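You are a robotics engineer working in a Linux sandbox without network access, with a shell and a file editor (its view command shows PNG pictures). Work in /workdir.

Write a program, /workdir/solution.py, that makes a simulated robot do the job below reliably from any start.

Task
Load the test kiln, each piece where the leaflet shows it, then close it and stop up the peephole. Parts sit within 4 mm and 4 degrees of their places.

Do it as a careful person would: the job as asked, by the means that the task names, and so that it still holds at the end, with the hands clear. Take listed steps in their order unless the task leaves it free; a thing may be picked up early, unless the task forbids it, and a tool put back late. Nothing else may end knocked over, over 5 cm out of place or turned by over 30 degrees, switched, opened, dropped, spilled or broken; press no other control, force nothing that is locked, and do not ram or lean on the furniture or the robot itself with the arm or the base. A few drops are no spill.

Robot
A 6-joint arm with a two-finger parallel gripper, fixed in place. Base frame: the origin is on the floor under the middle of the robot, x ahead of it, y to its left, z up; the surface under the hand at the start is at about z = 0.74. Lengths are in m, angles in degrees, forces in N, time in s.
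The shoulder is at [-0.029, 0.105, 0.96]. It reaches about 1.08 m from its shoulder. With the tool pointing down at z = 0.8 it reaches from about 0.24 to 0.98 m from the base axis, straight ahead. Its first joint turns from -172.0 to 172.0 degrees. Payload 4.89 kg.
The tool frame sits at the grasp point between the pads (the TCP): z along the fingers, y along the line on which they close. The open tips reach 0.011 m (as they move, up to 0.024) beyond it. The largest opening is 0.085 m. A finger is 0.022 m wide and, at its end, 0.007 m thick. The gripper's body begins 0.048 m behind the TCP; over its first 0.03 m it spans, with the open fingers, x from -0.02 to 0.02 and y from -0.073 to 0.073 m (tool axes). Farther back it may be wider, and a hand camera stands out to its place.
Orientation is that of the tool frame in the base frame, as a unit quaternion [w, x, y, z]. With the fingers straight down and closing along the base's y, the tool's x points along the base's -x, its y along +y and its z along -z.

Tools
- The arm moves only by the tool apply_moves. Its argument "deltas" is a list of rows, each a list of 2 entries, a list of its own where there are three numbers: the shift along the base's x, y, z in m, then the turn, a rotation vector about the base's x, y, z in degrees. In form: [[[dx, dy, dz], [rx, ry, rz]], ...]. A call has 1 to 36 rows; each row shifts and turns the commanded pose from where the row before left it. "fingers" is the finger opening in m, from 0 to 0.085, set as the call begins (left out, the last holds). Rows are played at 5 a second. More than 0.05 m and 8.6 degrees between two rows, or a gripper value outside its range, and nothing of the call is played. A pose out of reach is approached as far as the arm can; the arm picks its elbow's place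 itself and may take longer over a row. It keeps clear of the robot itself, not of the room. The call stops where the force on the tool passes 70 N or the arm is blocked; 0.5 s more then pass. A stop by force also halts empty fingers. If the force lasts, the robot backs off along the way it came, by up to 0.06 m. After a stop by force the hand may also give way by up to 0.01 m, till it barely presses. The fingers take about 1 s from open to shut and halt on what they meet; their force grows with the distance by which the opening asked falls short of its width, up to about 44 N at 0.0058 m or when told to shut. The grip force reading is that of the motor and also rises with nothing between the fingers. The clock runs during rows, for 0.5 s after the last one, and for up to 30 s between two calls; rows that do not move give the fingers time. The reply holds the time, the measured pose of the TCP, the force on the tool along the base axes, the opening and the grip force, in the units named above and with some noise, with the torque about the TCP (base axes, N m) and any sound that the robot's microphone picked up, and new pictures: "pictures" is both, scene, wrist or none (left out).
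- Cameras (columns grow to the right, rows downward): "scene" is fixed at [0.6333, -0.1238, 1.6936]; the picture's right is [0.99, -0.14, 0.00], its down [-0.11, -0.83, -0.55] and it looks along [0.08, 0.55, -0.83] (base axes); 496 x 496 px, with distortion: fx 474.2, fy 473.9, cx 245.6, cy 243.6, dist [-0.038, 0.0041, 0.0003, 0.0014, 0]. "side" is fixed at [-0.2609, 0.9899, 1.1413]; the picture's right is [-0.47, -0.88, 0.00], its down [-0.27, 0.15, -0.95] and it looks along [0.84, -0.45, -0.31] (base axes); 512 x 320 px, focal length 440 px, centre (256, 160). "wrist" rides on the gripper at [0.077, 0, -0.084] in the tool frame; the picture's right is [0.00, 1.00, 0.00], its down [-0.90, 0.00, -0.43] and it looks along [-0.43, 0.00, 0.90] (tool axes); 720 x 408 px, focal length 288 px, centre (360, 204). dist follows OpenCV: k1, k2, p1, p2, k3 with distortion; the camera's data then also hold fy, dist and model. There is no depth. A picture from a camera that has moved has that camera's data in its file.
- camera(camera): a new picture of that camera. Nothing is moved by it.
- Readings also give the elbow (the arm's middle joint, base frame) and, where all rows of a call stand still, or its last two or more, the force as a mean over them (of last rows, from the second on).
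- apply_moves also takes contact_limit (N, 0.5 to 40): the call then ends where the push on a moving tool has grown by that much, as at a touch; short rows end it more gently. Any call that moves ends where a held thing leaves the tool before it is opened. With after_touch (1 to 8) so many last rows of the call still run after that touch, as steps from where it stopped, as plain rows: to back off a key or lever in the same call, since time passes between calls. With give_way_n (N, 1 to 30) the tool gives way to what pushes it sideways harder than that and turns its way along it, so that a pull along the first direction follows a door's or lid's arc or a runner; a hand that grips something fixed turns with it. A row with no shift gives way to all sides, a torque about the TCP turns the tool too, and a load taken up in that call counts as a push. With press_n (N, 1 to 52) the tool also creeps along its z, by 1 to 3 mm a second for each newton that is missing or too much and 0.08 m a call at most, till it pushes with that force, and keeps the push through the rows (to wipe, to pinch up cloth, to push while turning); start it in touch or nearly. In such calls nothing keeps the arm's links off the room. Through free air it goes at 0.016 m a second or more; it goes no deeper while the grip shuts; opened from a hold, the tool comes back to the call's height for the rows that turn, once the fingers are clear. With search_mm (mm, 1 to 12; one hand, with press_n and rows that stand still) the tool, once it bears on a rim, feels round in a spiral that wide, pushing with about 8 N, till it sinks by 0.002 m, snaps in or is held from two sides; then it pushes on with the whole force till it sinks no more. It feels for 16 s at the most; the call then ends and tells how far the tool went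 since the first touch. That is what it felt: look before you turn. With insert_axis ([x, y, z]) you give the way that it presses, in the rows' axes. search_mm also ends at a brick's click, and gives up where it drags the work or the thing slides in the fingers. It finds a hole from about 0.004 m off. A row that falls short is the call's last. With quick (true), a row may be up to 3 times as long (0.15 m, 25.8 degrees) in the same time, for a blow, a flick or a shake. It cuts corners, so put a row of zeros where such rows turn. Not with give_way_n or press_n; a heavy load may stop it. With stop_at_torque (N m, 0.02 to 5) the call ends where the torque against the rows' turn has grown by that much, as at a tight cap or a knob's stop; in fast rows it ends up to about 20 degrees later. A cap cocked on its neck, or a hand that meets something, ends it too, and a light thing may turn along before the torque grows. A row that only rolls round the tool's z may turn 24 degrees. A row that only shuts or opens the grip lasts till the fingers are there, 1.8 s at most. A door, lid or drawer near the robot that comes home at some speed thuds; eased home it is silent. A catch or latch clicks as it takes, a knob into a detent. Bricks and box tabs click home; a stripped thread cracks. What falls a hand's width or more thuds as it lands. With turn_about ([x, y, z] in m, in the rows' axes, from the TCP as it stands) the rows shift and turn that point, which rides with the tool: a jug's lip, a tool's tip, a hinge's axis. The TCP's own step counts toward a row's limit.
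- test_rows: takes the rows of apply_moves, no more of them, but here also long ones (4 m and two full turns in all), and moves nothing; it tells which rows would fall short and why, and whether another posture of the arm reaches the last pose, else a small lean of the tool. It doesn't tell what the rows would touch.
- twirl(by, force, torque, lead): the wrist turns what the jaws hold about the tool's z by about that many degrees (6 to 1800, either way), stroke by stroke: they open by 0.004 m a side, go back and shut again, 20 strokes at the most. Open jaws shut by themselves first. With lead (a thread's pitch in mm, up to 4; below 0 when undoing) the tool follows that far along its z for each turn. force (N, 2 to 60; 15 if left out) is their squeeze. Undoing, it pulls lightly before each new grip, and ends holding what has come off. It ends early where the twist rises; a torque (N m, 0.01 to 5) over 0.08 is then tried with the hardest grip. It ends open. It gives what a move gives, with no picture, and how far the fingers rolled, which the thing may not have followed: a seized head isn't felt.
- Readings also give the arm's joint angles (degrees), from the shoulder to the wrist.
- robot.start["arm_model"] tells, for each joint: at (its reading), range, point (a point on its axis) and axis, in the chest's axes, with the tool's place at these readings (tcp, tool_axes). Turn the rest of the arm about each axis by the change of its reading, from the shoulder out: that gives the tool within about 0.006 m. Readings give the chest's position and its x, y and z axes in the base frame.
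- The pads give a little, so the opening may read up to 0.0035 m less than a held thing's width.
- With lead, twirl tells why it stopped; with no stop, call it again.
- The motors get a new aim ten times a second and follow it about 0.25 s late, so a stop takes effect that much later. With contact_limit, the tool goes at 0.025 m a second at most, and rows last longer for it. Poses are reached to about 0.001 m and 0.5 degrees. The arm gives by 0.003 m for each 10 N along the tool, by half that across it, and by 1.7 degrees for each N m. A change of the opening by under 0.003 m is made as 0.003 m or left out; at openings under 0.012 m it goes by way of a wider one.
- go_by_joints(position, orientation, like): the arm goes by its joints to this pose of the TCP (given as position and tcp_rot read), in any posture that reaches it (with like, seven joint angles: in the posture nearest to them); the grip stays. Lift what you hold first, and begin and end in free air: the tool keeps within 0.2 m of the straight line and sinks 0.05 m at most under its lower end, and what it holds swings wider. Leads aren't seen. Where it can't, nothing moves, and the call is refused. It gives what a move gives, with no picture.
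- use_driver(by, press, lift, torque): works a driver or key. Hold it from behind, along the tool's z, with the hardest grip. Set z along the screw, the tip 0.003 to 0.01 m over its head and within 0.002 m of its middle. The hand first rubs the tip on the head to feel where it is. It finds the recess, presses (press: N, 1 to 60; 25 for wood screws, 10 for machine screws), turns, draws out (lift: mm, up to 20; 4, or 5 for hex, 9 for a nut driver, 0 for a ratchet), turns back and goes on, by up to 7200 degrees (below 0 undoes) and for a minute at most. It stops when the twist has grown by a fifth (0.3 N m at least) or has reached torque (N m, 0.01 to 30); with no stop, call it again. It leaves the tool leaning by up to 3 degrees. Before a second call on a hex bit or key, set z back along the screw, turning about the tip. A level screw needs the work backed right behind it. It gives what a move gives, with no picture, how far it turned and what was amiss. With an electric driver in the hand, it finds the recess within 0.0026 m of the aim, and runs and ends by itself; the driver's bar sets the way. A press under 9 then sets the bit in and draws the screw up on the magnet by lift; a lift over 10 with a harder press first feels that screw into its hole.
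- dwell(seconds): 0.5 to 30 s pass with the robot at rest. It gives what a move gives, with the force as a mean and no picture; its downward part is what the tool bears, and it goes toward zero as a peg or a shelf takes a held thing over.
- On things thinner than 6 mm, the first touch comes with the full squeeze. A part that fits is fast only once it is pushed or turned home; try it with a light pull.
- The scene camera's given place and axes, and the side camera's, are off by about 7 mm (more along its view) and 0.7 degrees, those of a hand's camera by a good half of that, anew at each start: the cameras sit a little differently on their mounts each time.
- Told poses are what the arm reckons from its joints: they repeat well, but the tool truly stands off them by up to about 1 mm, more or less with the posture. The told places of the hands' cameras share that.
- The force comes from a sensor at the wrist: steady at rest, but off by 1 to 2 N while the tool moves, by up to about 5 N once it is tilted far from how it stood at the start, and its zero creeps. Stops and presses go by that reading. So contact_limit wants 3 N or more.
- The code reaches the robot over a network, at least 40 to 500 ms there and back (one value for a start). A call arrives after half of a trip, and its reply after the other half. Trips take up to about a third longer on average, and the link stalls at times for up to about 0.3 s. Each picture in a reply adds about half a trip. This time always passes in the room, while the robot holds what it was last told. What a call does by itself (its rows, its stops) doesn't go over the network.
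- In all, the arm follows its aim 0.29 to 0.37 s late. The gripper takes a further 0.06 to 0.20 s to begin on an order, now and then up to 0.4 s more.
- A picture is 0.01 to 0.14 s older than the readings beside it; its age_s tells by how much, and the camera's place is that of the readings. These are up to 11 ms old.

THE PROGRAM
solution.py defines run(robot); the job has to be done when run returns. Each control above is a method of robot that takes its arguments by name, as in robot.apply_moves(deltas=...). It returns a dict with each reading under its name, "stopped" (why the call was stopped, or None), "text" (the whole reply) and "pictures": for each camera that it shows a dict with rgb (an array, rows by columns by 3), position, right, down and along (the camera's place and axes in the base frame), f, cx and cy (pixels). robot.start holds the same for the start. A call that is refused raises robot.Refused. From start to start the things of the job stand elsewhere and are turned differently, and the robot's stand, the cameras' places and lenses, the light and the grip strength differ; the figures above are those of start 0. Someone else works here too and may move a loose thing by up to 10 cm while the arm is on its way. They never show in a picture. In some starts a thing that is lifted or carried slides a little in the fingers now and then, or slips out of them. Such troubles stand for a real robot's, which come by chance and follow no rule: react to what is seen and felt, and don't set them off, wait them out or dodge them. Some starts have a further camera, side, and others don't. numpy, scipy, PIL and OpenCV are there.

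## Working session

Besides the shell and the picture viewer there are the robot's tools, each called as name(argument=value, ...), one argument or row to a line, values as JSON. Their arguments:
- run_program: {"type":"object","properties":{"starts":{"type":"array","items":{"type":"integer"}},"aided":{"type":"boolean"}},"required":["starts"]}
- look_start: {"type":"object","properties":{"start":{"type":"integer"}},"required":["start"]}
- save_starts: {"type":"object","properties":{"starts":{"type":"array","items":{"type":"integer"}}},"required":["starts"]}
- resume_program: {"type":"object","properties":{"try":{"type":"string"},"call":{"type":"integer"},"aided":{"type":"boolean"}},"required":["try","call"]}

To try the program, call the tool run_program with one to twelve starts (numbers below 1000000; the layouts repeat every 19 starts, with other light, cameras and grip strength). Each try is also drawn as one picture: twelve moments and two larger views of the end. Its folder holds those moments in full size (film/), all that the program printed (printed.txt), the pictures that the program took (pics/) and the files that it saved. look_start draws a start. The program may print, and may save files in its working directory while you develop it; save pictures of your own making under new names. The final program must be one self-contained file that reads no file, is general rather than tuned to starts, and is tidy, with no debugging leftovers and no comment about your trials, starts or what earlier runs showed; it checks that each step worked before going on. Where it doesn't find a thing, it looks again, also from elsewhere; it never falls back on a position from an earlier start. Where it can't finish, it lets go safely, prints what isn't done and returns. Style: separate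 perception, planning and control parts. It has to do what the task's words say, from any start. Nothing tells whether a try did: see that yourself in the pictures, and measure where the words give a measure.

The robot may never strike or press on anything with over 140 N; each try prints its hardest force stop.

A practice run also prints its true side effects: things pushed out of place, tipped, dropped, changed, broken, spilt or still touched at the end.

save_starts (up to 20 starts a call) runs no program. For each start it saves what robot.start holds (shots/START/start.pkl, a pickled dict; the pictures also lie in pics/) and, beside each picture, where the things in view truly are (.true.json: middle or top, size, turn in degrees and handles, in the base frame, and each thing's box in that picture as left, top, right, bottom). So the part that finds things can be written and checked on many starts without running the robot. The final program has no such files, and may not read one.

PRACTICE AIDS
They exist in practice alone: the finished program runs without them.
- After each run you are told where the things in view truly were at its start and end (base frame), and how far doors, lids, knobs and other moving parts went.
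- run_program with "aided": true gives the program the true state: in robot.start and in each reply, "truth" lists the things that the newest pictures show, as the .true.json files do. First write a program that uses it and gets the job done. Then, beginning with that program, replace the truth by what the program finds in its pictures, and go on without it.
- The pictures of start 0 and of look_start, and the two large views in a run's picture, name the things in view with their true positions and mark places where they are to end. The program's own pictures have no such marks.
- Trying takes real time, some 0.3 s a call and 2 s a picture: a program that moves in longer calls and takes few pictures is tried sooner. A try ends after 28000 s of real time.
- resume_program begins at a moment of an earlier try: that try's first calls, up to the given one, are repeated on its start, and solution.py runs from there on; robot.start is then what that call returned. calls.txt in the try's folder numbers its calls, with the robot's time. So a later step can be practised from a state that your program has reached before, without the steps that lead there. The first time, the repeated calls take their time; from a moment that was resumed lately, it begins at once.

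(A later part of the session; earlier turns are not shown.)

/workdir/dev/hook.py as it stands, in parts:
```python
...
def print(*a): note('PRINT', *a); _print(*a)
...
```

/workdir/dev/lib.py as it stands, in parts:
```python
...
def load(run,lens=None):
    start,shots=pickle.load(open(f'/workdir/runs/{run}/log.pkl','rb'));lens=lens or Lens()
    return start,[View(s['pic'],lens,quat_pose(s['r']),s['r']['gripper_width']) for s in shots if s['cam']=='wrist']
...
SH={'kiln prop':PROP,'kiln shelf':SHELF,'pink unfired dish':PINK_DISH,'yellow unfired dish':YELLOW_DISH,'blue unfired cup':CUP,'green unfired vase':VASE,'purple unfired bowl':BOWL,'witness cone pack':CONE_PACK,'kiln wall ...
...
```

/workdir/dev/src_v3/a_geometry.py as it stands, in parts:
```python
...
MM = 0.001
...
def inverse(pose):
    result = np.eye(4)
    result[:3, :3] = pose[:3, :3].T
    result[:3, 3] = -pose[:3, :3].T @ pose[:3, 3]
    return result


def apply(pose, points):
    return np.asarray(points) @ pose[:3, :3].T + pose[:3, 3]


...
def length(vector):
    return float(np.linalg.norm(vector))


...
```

View /workdir/runs/037_start264/film.png

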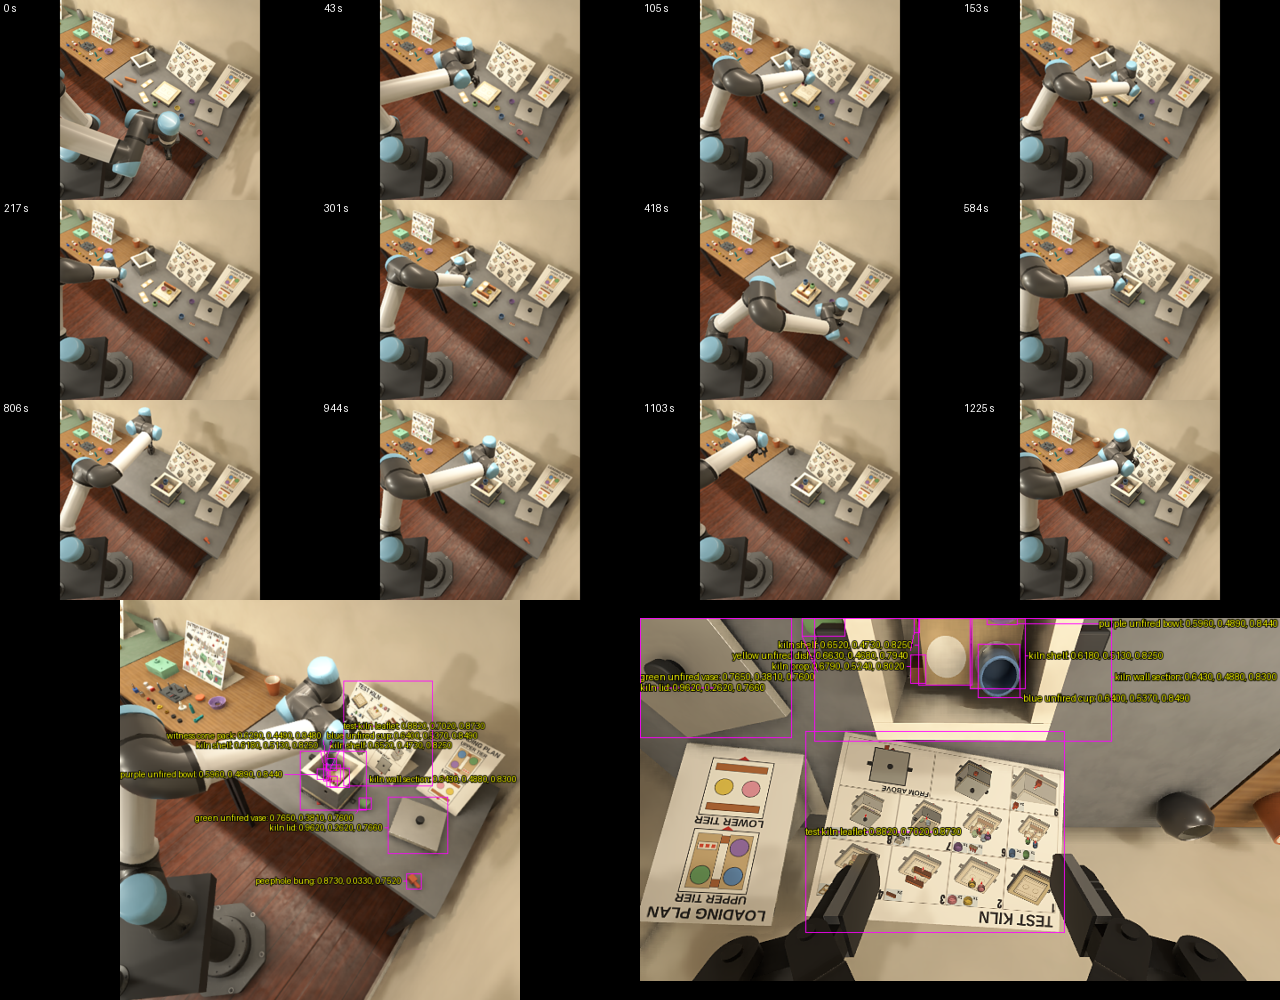

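```bash
cd /workdir; ls runs/037_start264/pics | grep -c png; ls runs/037_start264/pics | grep wrist.png | sed -n '55,80p' | tr '\n' ' '; head -3 runs/037_start264/calls.txt | cut -c1-200;  sed -n '195,250p' runs/037_start264/calls.txt | cut -c1-150
```

```text
204
237_wrist.png 239_wrist.png 242_wrist.png 244_wrist.png 246_wrist.png 252_wrist.png 255_wrist.png 263_wrist.png 274_wrist.png 276_wrist.png 278_wrist.png 280_wrist.png 282_wrist.png 285_wrist.png 287_wrist.png 289_wrist.png 291_wrist.png 293_wrist.png 295_wrist.png 297_wrist.png 300_wrist.png 302_wrist.png 304_wrist.png 306_wrist.png 308_wrist.png 310_wrist.png 1 4.8 s apply_moves
2 5.9 s apply_moves
3 12.4 s apply_moves
195 480.1 s apply_moves
196 482.4 s apply_moves
197 483.4 s apply_moves
198 487.2 s apply_moves
199 488.3 s apply_moves
200 491.6 s apply_moves
201 492.7 s apply_moves
202 495.9 s apply_moves
203 496.9 s apply_moves
204 502.5 s apply_moves
205 503.6 s apply_moves
206 510.0 s apply_moves
207 511.0 s apply_moves
208 513.1 s apply_moves
209 516.7 s apply_moves
210 518.6 s apply_moves
211 520.6 s apply_moves
212 521.6 s apply_moves
213 524.6 s apply_moves
214 529.8 s apply_moves
215 530.8 s apply_moves
216 533.3 s apply_moves
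217 538.3 s apply_moves
218 546.3 s apply_moves
219 554.0 s apply_moves
220 556.4 s apply_moves
221 557.5 s apply_moves
222 558.5 s apply_moves
223 561.1 s apply_moves
224 566.1 s apply_moves
225 574.2 s apply_moves
226 579.0 s apply_moves
227 583.9 s apply_moves
228 586.5 s apply_moves
229 589.0 s apply_moves
230 590.0 s apply_moves
231 592.5 s apply_moves
232 593.5 s apply_moves
233 597.2 s apply_moves
234 598.2 s apply_moves
235 601.6 s apply_moves
236 602.6 s apply_moves
237 607.7 s apply_moves
238 608.7 s apply_moves
239 613.1 s apply_moves
240 614.2 s apply_moves
241 617.2 s apply_moves
242 618.2 s apply_moves
243 622.0 s apply_moves
244 623.0 s apply_moves
245 627.4 s apply_moves
246 628.5 s apply_moves
247 631.4 s apply_moves
248 632.5 s apply_moves
249 635.7 s apply_moves
250 636.7 s apply_moves
```

```bash
cd /workdir && ls runs/037_start264/pics | grep wrist.png | sort -n | awk -F_ '$1>195 && $1<240' | tr '\n' ' '; python - <<'E'
import cv2,glob,numpy as np
fs=sorted(glob.glob('/workdir/runs/037_start264/pics/*_wrist.png'),key=lambda f:int(f.split('/')[-1].split('_')[0]))
fs=[f for f in fs if 198<=int(f.split('/')[-1].split('_')[0])<=234]
ims=[]
for f in fs[:9]:
    im=cv2.resize(cv2.imread(f),None,fx=.7,fy=.7,interpolation=cv2.INTER_AREA);cv2.putText(im,f.split('/')[-1][:3],(5,18),0,.6,(0,255,255),2);ims.append(im)
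while len(ims)%3: ims.append(ims[0]*0)
cv2.imwrite('/workdir/view/a.png',np.vstack([np.hstack(ims[i:i+3]) for i in range(0,len(ims),3)]))
E
```

```text
198_wrist.png 200_wrist.png 206_wrist.png 209_wrist.png 217_wrist.png 219_wrist.png 224_wrist.png 228_wrist.png 235_wrist.png 237_wrist.png 239_wrist.png 
```

View /workdir/view/a.png

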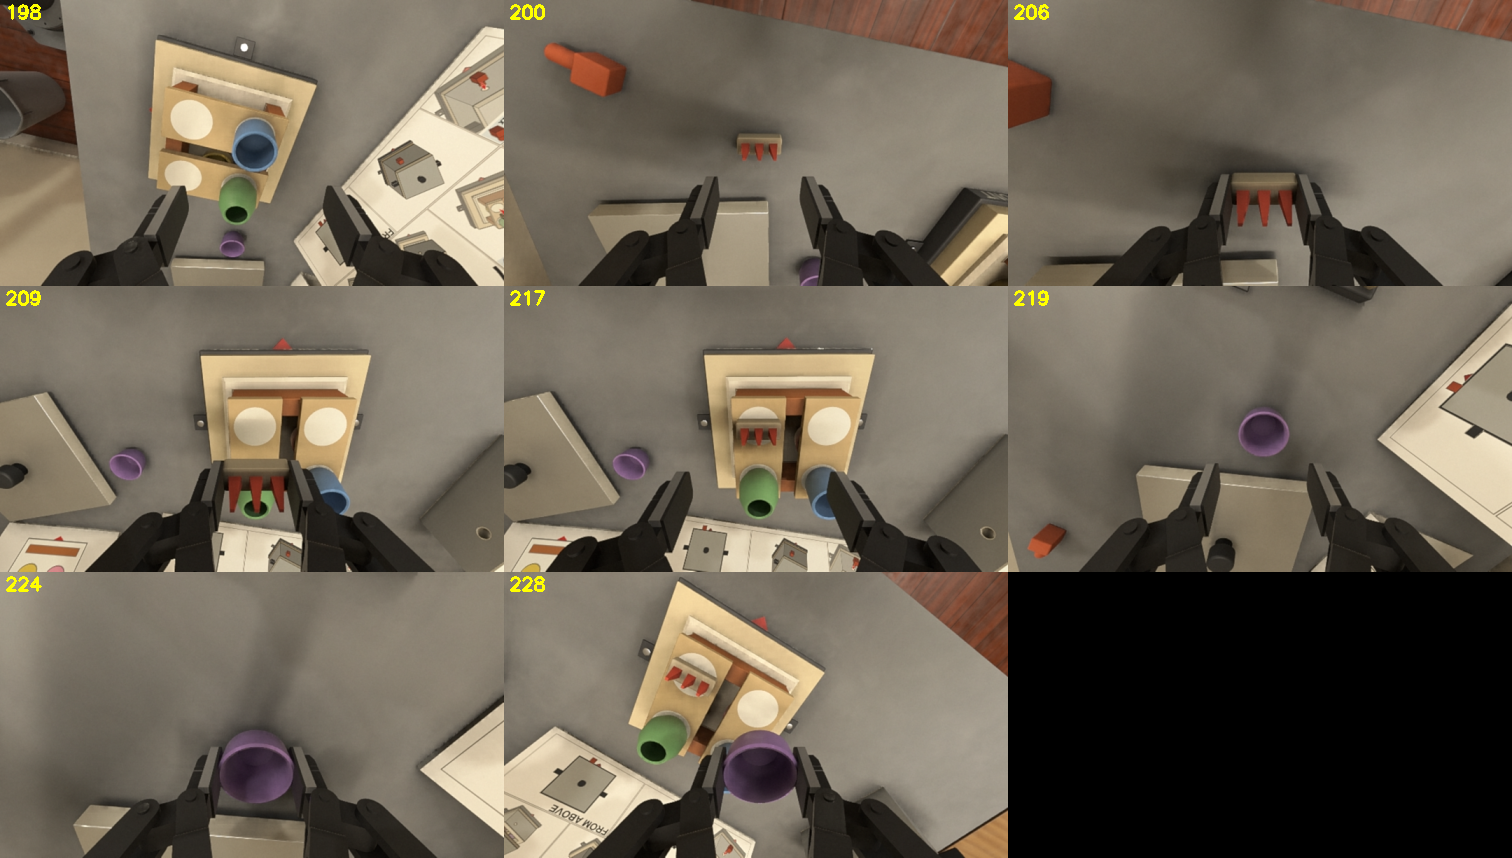

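```bash
cd /workdir && cat > dev/pics.py <<'E'
import cv2,glob,numpy as np,sys
num=lambda f:int(f.split('/')[-1].split('_')[0])
fs=sorted(glob.glob(glob.glob(f'/workdir/runs/*{sys.argv[1]}')[0]+'/pics/*_wrist.png'),key=num)
fs=[f for f in fs if num(f)>=int(sys.argv[2])][:int(sys.argv[3])]
ims=[]
for f in fs:
    im=cv2.resize(cv2.imread(f),None,fx=.65,fy=.65,interpolation=cv2.INTER_AREA);cv2.putText(im,str(num(f)),(5,18),0,.6,(0,255,255),2);ims.append(im)
while len(ims)%3: ims.append(ims[0]*0)
cv2.imwrite('/workdir/view/a.png',np.vstack([np.hstack(ims[i:i+3]) for i in range(0,len(ims),3)]))
E
python dev/pics.py 037_start264 242 9
```

```text
(no output)
```

View /workdir/view/a.png

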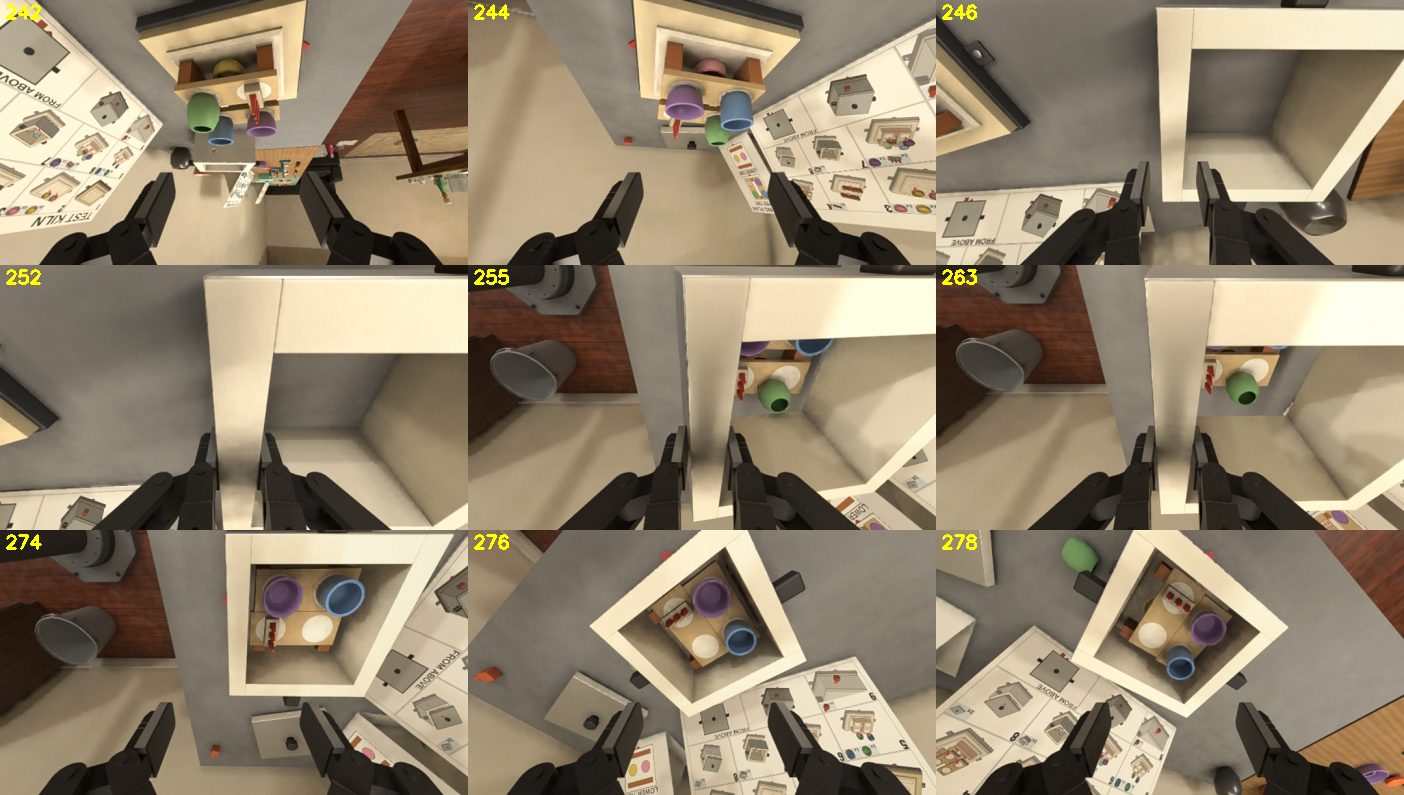

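```bash
cd /workdir && cat > dev/shoves.py <<'E'
# pieces that moved while not in hand (aided runs)
exec(open('/workdir/dev/lib.py').read())
import os
tot=0
for d in sorted(glob.glob('/workdir/runs/*')):
    if not os.path.exists(d+'/log.pkl') or os.path.basename(d)[:3] not in sys.argv[1:]: continue
    L=pickle.load(open(d+'/log.pkl','rb'));sc=[n[4] for n in L['notes'] if n[4]]
    if not sc: continue
    K=inverse(sc[0][0][1]);tot+=1;known={}
    grips_=[(m,t.split()[1]) for m,_,t,_,_ in L['notes'] if t.startswith('hold')]
    for n,name,kw,r in L['calls']:
        T=r.get('truth') or [];T=T['things'] if isinstance(T,dict) else T
        for t in T:
            if t['name'] not in SH: continue
            p=apply(K,t['centre'])/MM;lst=known.setdefault(t['name'],[]);many=t['name'] in('kiln prop','kiln shelf')
            if len(lst)<1+many and all(length(p-q)>20 for q,_ in lst): lst.append((p,n));continue
            i=int(np.argmin([length(p-q) for q,_ in lst]));q,m=lst[i];lst[i]=(p,n);w=SH[t['name']].name.split()[0]
            if length(p-q)>5 and not any(m-6<=g<=n+1 and x==w for g,x in grips_) and abs(p[2]-q[2])<3:
                mv=[(g,x.split()[1]) for g,_,x,_,_ in L['notes'] if g<=n and x.startswith('move')][-1:]
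                print(os.path.basename(d)[:3],d[-3:],w,'IN' if q[2]>45 and abs(q[:2]).max()<100 else '',q.round()[:2],(p-q).round()[:2],f'calls {m}-{n}',mv)
print(tot)
E
python dev/shoves.py 027 029 031 035 036 | cut -c1-110 | head -60
```

```text
027 100 prop IN [-1. 50.] [   2. -100.] calls 90-90 [(73, 'prop')]
027 100 prop IN [  1. -50.] [ -2. 100.] calls 90-91 [(73, 'prop')]
027 100 prop IN [-1. 50.] [   2. -100.] calls 91-91 [(73, 'prop')]
027 100 prop IN [  1. -50.] [ -2. 100.] calls 91-92 [(73, 'prop')]
027 100 prop IN [-1. 50.] [   2. -100.] calls 92-92 [(73, 'prop')]
027 100 prop IN [  1. -50.] [ -2. 100.] calls 92-93 [(73, 'prop')]
027 100 prop IN [-1. 50.] [   2. -100.] calls 93-93 [(73, 'prop')]
027 100 prop IN [  1. -50.] [ -2. 100.] calls 93-94 [(73, 'prop')]
027 100 prop IN [-1. 50.] [   2. -100.] calls 94-94 [(73, 'prop')]
027 100 prop IN [  1. -50.] [ -2. 100.] calls 94-95 [(73, 'prop')]
027 100 prop IN [-1. 50.] [   2. -100.] calls 95-95 [(73, 'prop')]
027 100 prop IN [  1. -50.] [ -2. 100.] calls 95-96 [(73, 'prop')]
027 100 prop IN [-1. 50.] [   2. -100.] calls 96-96 [(73, 'prop')]
027 100 prop IN [  1. -50.] [ -2. 100.] calls 96-97 [(73, 'prop')]
027 100 prop IN [-1. 50.] [   2. -100.] calls 97-97 [(73, 'prop')]
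027 100 prop IN [  1. -50.] [ -2. 100.] calls 97-98 [(73, 'prop')]
027 100 prop IN [-1. 50.] [   2. -100.] calls 98-98 [(73, 'prop')]
027 100 prop IN [  1. -50.] [ -2. 100.] calls 98-99 [(73, 'prop')]
027 100 prop IN [-1. 50.] [   2. -100.] calls 99-99 [(73, 'prop')]
027 100 prop IN [  1. -50.] [ -2. 100.] calls 99-100 [(100, 'shelf')]
027 100 prop IN [-1. 50.] [   2. -100.] calls 100-100 [(100, 'shelf')]
027 100 prop IN [  1. -50.] [ -2. 100.] calls 100-101 [(100, 'shelf')]
027 100 prop IN [-1. 50.] [   2. -100.] calls 101-101 [(100, 'shelf')]
027 100 prop IN [  1. -50.] [ -2. 100.] calls 101-102 [(100, 'shelf')]
027 100 prop IN [-1. 50.] [   2. -100.] calls 102-102 [(100, 'shelf')]
027 100 prop IN [  1. -50.] [ -2. 100.] calls 102-103 [(100, 'shelf')]
027 100 prop IN [-1. 50.] [   2. -100.] calls 103-103 [(100, 'shelf')]
027 100 prop IN [  1. -50.] [ -2. 100.] calls 103-104 [(100, 'shelf')]
027 100 prop IN [-1. 50.] [   2. -100.] calls 104-104 [(100, 'shelf')]
027 100 prop IN [  1. -50.] [ -2. 100.] calls 104-105 [(100, 'shelf')]
027 100 prop IN [-1. 50.] [   2. -100.] calls 105-105 [(100, 'shelf')]
027 100 prop IN [  1. -50.] [ -2. 100.] calls 105-106 [(100, 'shelf')]
027 100 prop IN [-1. 50.] [   2. -100.] calls 106-106 [(100, 'shelf')]
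027 100 prop IN [  1. -50.] [ -2. 100.] calls 106-107 [(100, 'shelf')]
027 100 prop IN [-1. 50.] [   2. -100.] calls 107-107 [(100, 'shelf')]
027 100 prop IN [  1. -50.] [ -2. 100.] calls 107-108 [(100, 'shelf')]
027 100 prop IN [-1. 50.] [   2. -100.] calls 108-108 [(100, 'shelf')]
027 100 prop IN [  1. -50.] [ -2. 100.] calls 108-109 [(100, 'shelf')]
027 100 prop IN [-1. 50.] [   2. -100.] calls 109-109 [(100, 'shelf')]
027 100 prop IN [  1. -50.] [ -2. 100.] calls 109-110 [(100, 'shelf')]
027 100 prop IN [-1. 50.] [   2. -100.] calls 110-110 [(100, 'shelf')]
027 100 prop IN [  1. -50.] [ -2. 100.] calls 110-111 [(100, 'shelf')]
027 100 prop IN [-1. 50.] [   2. -100.] calls 111-111 [(100, 'shelf')]
027 100 prop IN [  1. -50.] [ -2. 100.] calls 111-112 [(100, 'shelf')]
027 100 prop IN [-1. 50.] [   2. -100.] calls 112-112 [(100, 'shelf')]
027 100 prop IN [  1. -50.] [ -2. 100.] calls 112-113 [(100, 'shelf')]
027 100 prop IN [-1. 50.] [   2. -100.] calls 113-113 [(100, 'shelf')]
027 100 prop IN [  1. -50.] [ -2. 100.] calls 113-114 [(100, 'shelf')]
027 100 prop IN [-1. 50.] [   2. -100.] calls 114-114 [(100, 'shelf')]
027 100 prop IN [  1. -50.] [ -2. 100.] calls 114-115 [(100, 'shelf')]
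027 100 prop IN [-1. 50.] [   2. -100.] calls 115-115 [(100, 'shelf')]
027 100 prop IN [  1. -50.] [ -2. 100.] calls 115-116 [(100, 'shelf')]
027 100 prop IN [-1. 50.] [   2. -100.] calls 116-116 [(100, 'shelf')]
027 100 prop IN [  1. -50.] [ -2. 100.] calls 116-117 [(117, 'shelf')]
027 100 prop IN [-1. 50.] [   2. -100.] calls 117-117 [(117, 'shelf')]
027 100 prop IN [  1. -50.] [ -2. 100.] calls 117-118 [(117, 'shelf')]
027 100 prop IN [-1. 50.] [   2. -100.] calls 118-118 [(117, 'shelf')]
027 100 prop IN [  1. -50.] [ -2. 100.] calls 118-119 [(117, 'shelf')]
027 100 prop IN [-1. 50.] [   2. -100.] calls 119-119 [(117, 'shelf')]
027 100 prop IN [  1. -50.] [ -2. 100.] calls 119-120 [(117, 'shelf')]Traceback (most recent call last):
  File "/workdir/dev/shoves.py", line 20, in <module>
    print(os.path.basename(d)[:3],d[-3:],w,'IN' if q[2]>45 and abs(q[:2]).max()<100 else '',q.round()[:2],(p-q).round()[:2],f'calls {m}-{n}',mv)
    ~~~~~^^^^^^^^^^^^^^^^^^^^^^^^^^^^^^^^^^^^^^^^^^^^^^^^^^^^^^^^^^^^^^^^^^^^^^^^^^^^^^^^^^^^^^^^^^^^^^^^^^^^^^^^^^^^^^^^^^^^^^^^^^^^^^^^^^^^^^^
BrokenPipeError: [Errno 32] Broken pipe
```

```bash
cd /workdir && ls && wc -l src/*.py && cat src/h_job.py
```

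```text
dev
pics
runs
shots
solution.py
src
start0
view
  172 src/a_geometry.py
  208 src/b_catalogue.py
  528 src/c_view.py
  172 src/d_scene.py
   93 src/e_arm.py
  290 src/f_plan.py
  133 src/g_control.py
  350 src/h_job.py
 1946 total


class Loader:
    """Does the leaflet's steps one after the other, checks each, and mends what goes wrong."""

    MOST_ATTEMPTS = 8   # for one step
    MOST_MOVES = 10     # for one step, with those that clear its way
    SQUEEZE = 8 * MM

    # Outlooks over the table, in the kiln's frame: x, y, heading, distance, lean.
    ROUND = [(-0.3, 0.17, 10, 0.46, 22), (-0.4, -0.16, 0, 0.42, 3), (0, -0.17, 0, 0.42, 3),
             (0.4, -0.16, 0, 0.42, 3), (0.33, 0.15, -10, 0.46, 22), (0, 0.2, 0, 0.47, 24)]
    SECOND_ROUND = [(-0.2, 0.1, -40, 0.42, 5), (-0.5, 0.1, 30, 0.42, 15), (-0.35, -0.15, 70, 0.42, 0),
                    (0, -0.15, 70, 0.42, 0), (0, -0.15, -70, 0.42, 0), (0.35, -0.15, -70, 0.42, 0),
                    (0.5, 0.1, -30, 0.42, 15), (0.2, 0.1, 40, 0.42, 5)]

    def __init__(self, robot):
        self.arm = Arm(robot)
        self.kinematics = Kinematics(robot.start)
        self.scene = self.planner = self.hold = self.doubted = None

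    def work(self):
        self.survey()
        attempts, step = Counter(), STEPS[0]
        while attempts[step] < self.MOST_ATTEMPTS:
            try:
                self.regain()
                step = self.scene.next_step()
                if step is None or step.covers or attempts[step]:
                    self.check_kiln(step)
                if step is None:
                    return
                self.load(step)
            except Trouble as trouble:
                print(f"{step.shape.name if step else 'last check'}: {trouble}")
            attempts[step] += 1
        raise Trouble("too many attempts")

    def withdraw(self):
        """Put down anything still held, if need be right below the hand, and take the hand clear."""
        if self.is_holding():
            with contextlib.suppress(Trouble):
                self.set_aside()
        if self.is_holding():
            self.arm.feel(shift((self.scene.level - self.arm.aim[2, 3]) * Z) @ self.arm.aim, 5)
            self.arm.set_fingers(self.hold.width + PLACE_ROOM)
        if self.scene and self.arm.aim[2, 3] < self.scene.level + 0.25:
            self.arm.feel(shift(0.1 * Z) @ self.arm.aim, 10)

    # ---- getting about and looking

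    def go(self, pose, opening=WIDEST_OPENING):
        held = self.hold and self.hold.thing
        poses = None if pose is None else self.planner.route(self.arm.aim, pose, opening, held)
        if poses is None:
            raise Trouble("there is no clear way")
        if held:
            self.arm.follow(poses, 0.03)
        else:
            self.arm.follow(poses, 0.045, fingers=float(opening))

    def look_from(self, outlooks):
        """Pictures from those of the outlooks (target, heading, distance, lean) that can be got to."""
        views = []
        for outlook in outlooks:
            try:
                self.go(self.planner.outlook(*outlook))
                views.append(self.arm.look())
            except Trouble as trouble:
                print(f"an outlook is left out: {trouble}")
        return views

    def over_table(self, outlooks):
        kiln = self.scene.kiln.pose
        return [(apply(kiln, (x, y, 0)), bearing(kiln[:, 1]) + heading, distance, lean)
                for x, y, heading, distance, lean in outlooks]

    def around(self, point, distance=0.3, veer=35, lean=8):
        """Two outlooks on a point, from the kiln's front left and front right."""
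        return [(point, bearing(self.scene.kiln.pose[:, 1]) + side, distance, lean) for side in (-veer, veer)]

    def kiln_guesses(self):
        """Places at which to look for the kiln: what the fixed cameras suggest, then all round."""
        pictures, hand = self.arm.robot.start["pictures"], self.arm.pose[:3, 3]
        for name in ("scene", "side"):
            if name in pictures:
                yield from (kiln for _, kiln in guess_kiln(View(pictures[name], Lens(pictures[name])), hand))
        for veer in (0, 25, -25):
            yield Thing(KILN, turn((bearing(hand) + veer) * Z) @ standing_at(0.7, 0, TABLE_Z, 0))

    def find_kiln(self):
        """Find the kiln base and calibrate the hand's camera on it; gives the views of it."""
        for guess in self.kiln_guesses():
            self.scene = Scene(guess)
            self.planner = Planner(self.kinematics, self.scene)
            self.arm.lens.mount = np.eye(4)
            views = self.look_from([(guess.middle, bearing(guess.middle), 0.38, 0)])
            found = views and guess_kiln(views[0], self.arm.pose[:3, 3])
            note('kiln', [round(support, 2) for support, _ in found])
            support, kiln = max(found, key=lambda entry: entry[0], default=(0, None))
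            if support < 0.9 * LIKELY:
                continue
            kiln = self.scene.kiln = face_front(kiln, views)
            views += self.look_from((kiln.middle, bearing(kiln.pose[:, 1]) + veer, 0.28, lean)
                                    for veer, lean in ((-135, -15), (-65, 0), (65, 0), (135, -15)))
            kiln = self.scene.kiln = face_front(calibrate(kiln, views), views)
            note('calibrated', [round(edge_support(kiln, view)[0], 2) for view in views])
            if len(views) > 2 and np.mean([edge_support(kiln, view)[0] for view in views]) > LIKELY:
                return views
        self.scene = None
        raise Trouble("the kiln is nowhere to be seen")

    def survey(self):
        views = self.find_kiln()
        self.arm.lens.grey = measure_grey(self.scene.kiln, views)
        views += self.look_from(self.over_table(self.ROUND))
        self.scene.kiln = calibrate(self.scene.kiln, views)
        self.scene.take_stock(views)
        note('survey', self.scene.kiln.pose[:3, 3].round(4), round(bearing(self.scene.kiln.pose[:, 0]), 2), len(views), len(self.scene.pieces), len(self.scene.cards), scene=self.scene)
        if self.scene.missing:
            self.search()

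    def search(self):
        """Look for missing pieces: where they were last, then over the table, then from other sides."""
        spots = [(*piece.middle[:2], self.scene.level + 0.04) for piece in self.scene.lost]
        rounds = [self.around(np.array(spot), 0.33) for spot in spots]
        for outlooks in rounds + [self.over_table(self.SECOND_ROUND), self.over_table(self.ROUND)]:
            views = self.look_from(outlooks)
            if views:
                self.scene.find_missing(views)
            if not self.scene.missing:
                break
        self.scene.lost = []

    def regain(self):
        """After a setback, put down what is still in the fingers and find what has gone astray."""
        if self.is_holding():
            self.set_aside()
        elif self.hold:
            self.scene.lost.append(self.hold.thing.moved(self.arm.pose))
            self.hold = None
        if self.scene.lost:
            self.search()

    def check_kiln(self, step):
        """See that the steps before this one (None: all steps) still hold, as far as they can be seen.

        Before the wall section goes on, the camera also looks under the shelves.
        """
        middle, below = self.scene.kiln.middle + (0.04 if step else 0.09) * Z, step is WALL_STEP
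        low_outlooks = self.around(middle, 0.28, 75, 45)[::-1] if below else []
        views = self.look_from(self.around(middle) + low_outlooks)
        doubted = []
        for piece in filter(None, map(self.scene.placed, reversed(STEPS))):
            covered = self.planner.without(piece).in_the_way(piece)
            if (below or not covered) and self.scene.doubts(piece, views, covered):
                doubted.append(piece)
        for piece in doubted:
            if piece in self.scene.pieces:
                self.uncover(piece)
                self.scene.sight(piece, self.near_views(piece), 0.5 * LIKELY)
        if self.scene.next_step() is not step:
            raise Trouble("something in the kiln is out of place")

    def near_views(self, piece):
        """Pictures of a piece from near by, from either side and from the front."""
        distance = 0.16 + piece.shape.radius
        views = self.look_from([*self.around(piece.middle, distance, 55, 10),
                                (piece.middle, bearing(self.scene.kiln.pose[:, 1]), distance, 28)])
        if not views:
            raise Trouble(f"the {piece.shape.name} cannot be looked at")
        return views

    # ---- handling

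    def is_holding(self):
        return self.hold is not None and self.arm.opening > self.hold.width - 0.7 * self.SQUEEZE

    def load(self, step):
        """Bring a piece to a step's place, and see that it is there."""
        if not self.scene.piece_for(step):
            self.search()
        for _ in range(self.MOST_MOVES):
            if self.scene.placed(step):
                note('placed', step.shape.name, (offset(self.scene.placed(step), self.scene.target(step)) / (MM, 1)).round(1))
                return
            piece, target = self.scene.piece_for(step), self.scene.target(step)
            if not piece:
                raise Trouble("it is nowhere to be seen")
            move = self.planner.next_move(piece, target)
            if not move:
                self.draw_in(piece)
                continue
            final = (offset(Thing(step.shape, move.target), target) < step.slack).all()
            note('move', move.piece.shape.name, round(move.cost, 1), round(move.grip.cost, 1), self.kinematics.joints(move.pick).round(), '' if final else 'relay')
            self.carry(move, step.engagement if final else 0.0)

    def uncover(self, piece):
        """Set aside whatever lies over a piece."""
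        for _ in range(self.MOST_MOVES):
            move = self.planner.without(piece).in_the_way(piece) and self.planner.next_move(piece)
            if not move:
                return
            note('move', move.piece.shape.name, round(move.cost, 1), 'uncover')
            self.carry(move)

    def carry(self, move, engagement=0.0):
        try:
            if self.pick(move):
                self.put(move.target, engagement)
        except Trouble:
            if not self.hold:
                self.planner.shunned.append(move.pick)
            raise

    def draw_in(self, piece):
        """Pull nearer a wall section that no grip serves; any other such piece is to be found anew."""
        haul = piece.shape is WALL and self.planner.without(piece).haul(piece)
        if not haul:
            self.scene.replace(piece, None)
            raise Trouble("no grip serves")
        hook, pull = haul
        back = shift(-HOVER * hook[:3, 2])
        self.go(back @ hook, 0)
        if self.arm.feel(hook, 6) < 2.5 * MM:
            self.arm.feel(shift(pull) @ hook, 15)
            note('haul', self.arm.reading['wrist_force'], self.kinematics.joints(hook).round())
        drawn = piece.moved(shift(0.75 * (self.arm.pose - hook)[:3, 3] * (1, 1, 0)))
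        self.arm.follow([back @ self.arm.aim])
        self.scene.replace(piece, drawn)
        if not self.scene.sight(drawn, self.near_views(drawn)):
            raise Trouble("it is not where it was drawn to")

    def pick(self, move):
        """Take a piece up; False if it isn't quite where it was believed, so that a new plan is due.

        A piece that looks wrong in the fingers is let go and measured again, once for each step.
        """
        piece, width, step = move.piece, move.grip.width, self.scene.next_step()
        way = self.planner.without(piece).way_out(piece)
        out, hover = shift(way), shift(unit(way) * min(length(way), HOVER))
        self.go(out @ move.pick, width + PICK_ROOM)
        if length(way) > HOVER:
            self.arm.follow([hover @ move.pick])
        seen = self.scene.sight(piece, [self.arm.look()])
        if not seen or (offset(seen, piece.pose) > (5 * MM, 4)).any() or self.scene.next_step() is not step:
            self.arm.follow([out @ move.pick])
            if seen:
                return False
            raise Trouble(f"the {piece.shape.name} is not where it was")
        tool = aligned(seen, piece.pose).pose @ inverse(piece.pose) @ move.pick
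        self.arm.follow([hover @ tool])
        met = self.arm.feel(tool, 6) > 2.5 * MM
        if not met:
            self.arm.set_fingers(width - self.SQUEEZE)
            note('grip', round(self.arm.opening / MM, 1), self.arm.reading['finger_force'], self.arm.reading['wrist_force'], ((self.arm.pose - tool)[:3, 3] / MM).round(1))
        if met or abs(self.arm.opening - width + MM) > 4.5 * MM:
            self.scene.replace(seen, None)
            self.let_go(width + PICK_ROOM, out @ tool)
            raise Trouble("the fingers met something" if met else "the fingers did not shut on the piece")
        hold = Hold(Thing(piece.shape, inverse(move.grip.tool)), width)
        if hold.watch(self.arm.look(), self.scene.without(seen).things) < LIKELY and self.doubted is not step:
            self.doubted = step
            self.let_go(width + PICK_ROOM, out @ tool)
            return False
        self.scene.pieces.remove(seen)
        self.hold = hold
        self.arm.follow([out @ tool])
        return True

    def put(self, target, engagement=0.0):
        """Set the held piece down at a pose, let go once it is borne there, and see how it sits."""
        piece, width = Thing(self.hold.thing.shape, target), self.hold.width
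        way = self.planner.way_out(piece)
        out, sideways = shift(way), way[2] == 0
        self.go(out @ target @ inverse(self.hold.thing.pose), width)
        for attempt in range(3):
            self.hold.watch(self.arm.look(), self.scene.things)
            if not self.is_holding():
                raise Trouble("the piece has slipped out")
            tool = target @ inverse(self.hold.thing.pose)
            self.arm.follow([out @ tool])
            short = self.arm.feel(tool, 8 if engagement else 5, 8 * MM, engagement)
            if sideways and attempt > 0 and short > 3.5 * MM:
                self.arm.feel_round(-way)
                short = (self.arm.pose - tool)[:3, 3] @ unit(way)
            note('touch', round(short / MM, 1), self.arm.reading['wrist_force'], round(self.arm.opening / MM, 1), ((self.arm.pose - tool)[:3, 3] @ target[:3, :3] / MM).round(1))
            if short < (3.5 * MM if sideways or attempt == 0 else 0.01):
                break
            self.arm.follow([shift(way - short * unit(way)) @ self.arm.aim])
        else:
            raise Trouble("the piece does not go home")
        if sideways:
            self.arm.ease(tool, apply(target, PEG_MIDDLE))
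        self.hold = None
        self.scene.pieces.append(piece)
        self.let_go(width + PLACE_ROOM, shift(way - short * unit(way)) @ self.arm.aim)
        if sideways:
            self.square(piece, tool, width, way)
        elif not self.scene.sight(piece, [self.arm.look()]):
            raise Trouble(f"the {piece.shape.name} is not as it was put")

    def let_go(self, opening, retreat):
        """Open the fingers a little, and wide once the hand has drawn back."""
        self.arm.set_fingers(opening)
        self.arm.follow([retreat])
        self.arm.set_fingers(WIDEST_OPENING)

    def square(self, bung, tool, width, way):
        """The bung can roll about its peg as it is let go; if it has, grip it again where it sits."""
        target = bung.pose
        for _ in range(self.MOST_ATTEMPTS):
            views = self.near_views(bung)
            bung = self.scene.sight(bung, views)
            if not bung:
                raise Trouble("the bung is not as it was put")
            others = self.scene.without(bung).things
            seated = refine(bung, views, others, IN_PEEPHOLE, target @ shift(PEG_MIDDLE))
            aside = (apply(inverse(target) @ seated.pose, PEG_MIDDLE) - PEG_MIDDLE)[0]
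            note('square', round(aside / MM, 1), (turn_between(target, seated.pose) @ target[:3, :3]).round(1), ((seated.middle - apply(target, BUNG.middle)) @ target[:3, :3] / MM).round(1), len(views), thing=seated)
            if abs(turn_between(target, seated.pose) @ target[:3, 1]) < 1.3:
                return
            again = shift(aside * target[:3, 0]) @ tool
            self.go(shift(way) @ again, width + PICK_ROOM)
            if self.arm.feel(again, 6) < 2.5 * MM:
                self.arm.set_fingers(width - self.SQUEEZE)
                self.arm.ease(again, apply(target, PEG_MIDDLE))
            self.let_go(width + PLACE_ROOM, shift(way) @ self.arm.aim)

    def set_aside(self):
        """Put the held piece on a free place on the table."""
        grip = Grip(inverse(self.hold.thing.pose), self.hold.width, 0)
        move = self.planner.aside(self.hold.thing.moved(self.arm.pose), [(0, grip, self.arm.pose)])
        if not move:
            raise Trouble("there is no place to put it down")
        self.put(move.target)


def run(robot):
    loader = Loader(robot)
    try:
        loader.work()
        print("The kiln is loaded and closed, and the peephole is stopped.")
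    except Trouble as trouble:
        steps = loader.scene.open_steps() if loader.scene else STEPS
        print(f"Given up ({trouble}). Not in place: {', '.join(step.shape.name for step in steps)}.")
        try:
            loader.withdraw()
        except Trouble as further:
            print(f"The hand could not be taken clear: {further}")
```

```bash
cd /workdir; cat dev/build.sh dev/final.sh dev/ed.py dev/sum.sh
```

```text
#!/bin/sh
cd /workdir && cat src/*.py dev/hook.py > solution.py && python -c "import solution" && rm -rf __pycache__
#!/bin/sh
# the final file: the sources without note() lines
cd /workdir && cat src/*.py | grep -v '^ *note(' > solution.py && python -c "import solution" && rm -rf __pycache__
def sub(f,a,b):
    f='/workdir/src/'+f;import glob;f=glob.glob(f+'*')[0]
    s=open(f).read();assert s.count(a)==1,(f,a,s.count(a));open(f,'w').write(s.replace(a,b))
def between(f,a,b,new):
    import glob;f=glob.glob('/workdir/src/'+f+'*')[0];s=open(f).read();assert s.count(a)==1,(f,a,s.count(a));i=s.index(a);j=s.index(b,i) if b else len(s);open(f,'w').write(s[:i]+new+s[j:])
#!/bin/sh
# short digest of a batch's notes
for d in /workdir/runs/$1_start*; do python - "$d" <<'P'
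import sys,re
d=sys.argv[1];L=open(d+'/notes.txt').read().splitlines();out=[]
for l in L:
    w=l.split(' ',2)
    if len(w)<3: out.append(l);continue
    p,t=w[1],w[2];num=[float(x) for x in re.findall(r'-?\d+\.?\d*(?:e[-+]\d+)?',t)]
    k=t.split()[0]
    if k=='PRINT' and 'loaded and closed' not in t or k in('!!','Traceback'): out.append(p+' '+t[:90])
    elif k=='placed' and (num[0]>1.9 or num[1]>2): out.append(p+' '+t)
    elif k=='sight' and (num[0]<.62 or num[1]>.0035): out.append(p+' '+t)
    elif k=='found' and num[0]<.58: out.append(p+' '+t[:60])
    elif k=='doubt?' and (num[1]<.55 or num[2]>.0015): out.append(p+' '+t)
    elif k=='hold' and (num[1]<.45 or 'SLID' in t and max(map(abs,num[2:5]))>2.5): out.append(p+' '+t)
    elif k=='touch' and abs(num[0])>2.5: out.append(p+' '+t)
    elif k=='move' and 'relay' in t: out.append(p+' '+t[:28]+' relay')
    elif k=='cpu': out.append(t)
print(d.split('_')[-1]+':',' | '.join(re.sub(r'\s+',' ',o) for o in out))
P
done
```

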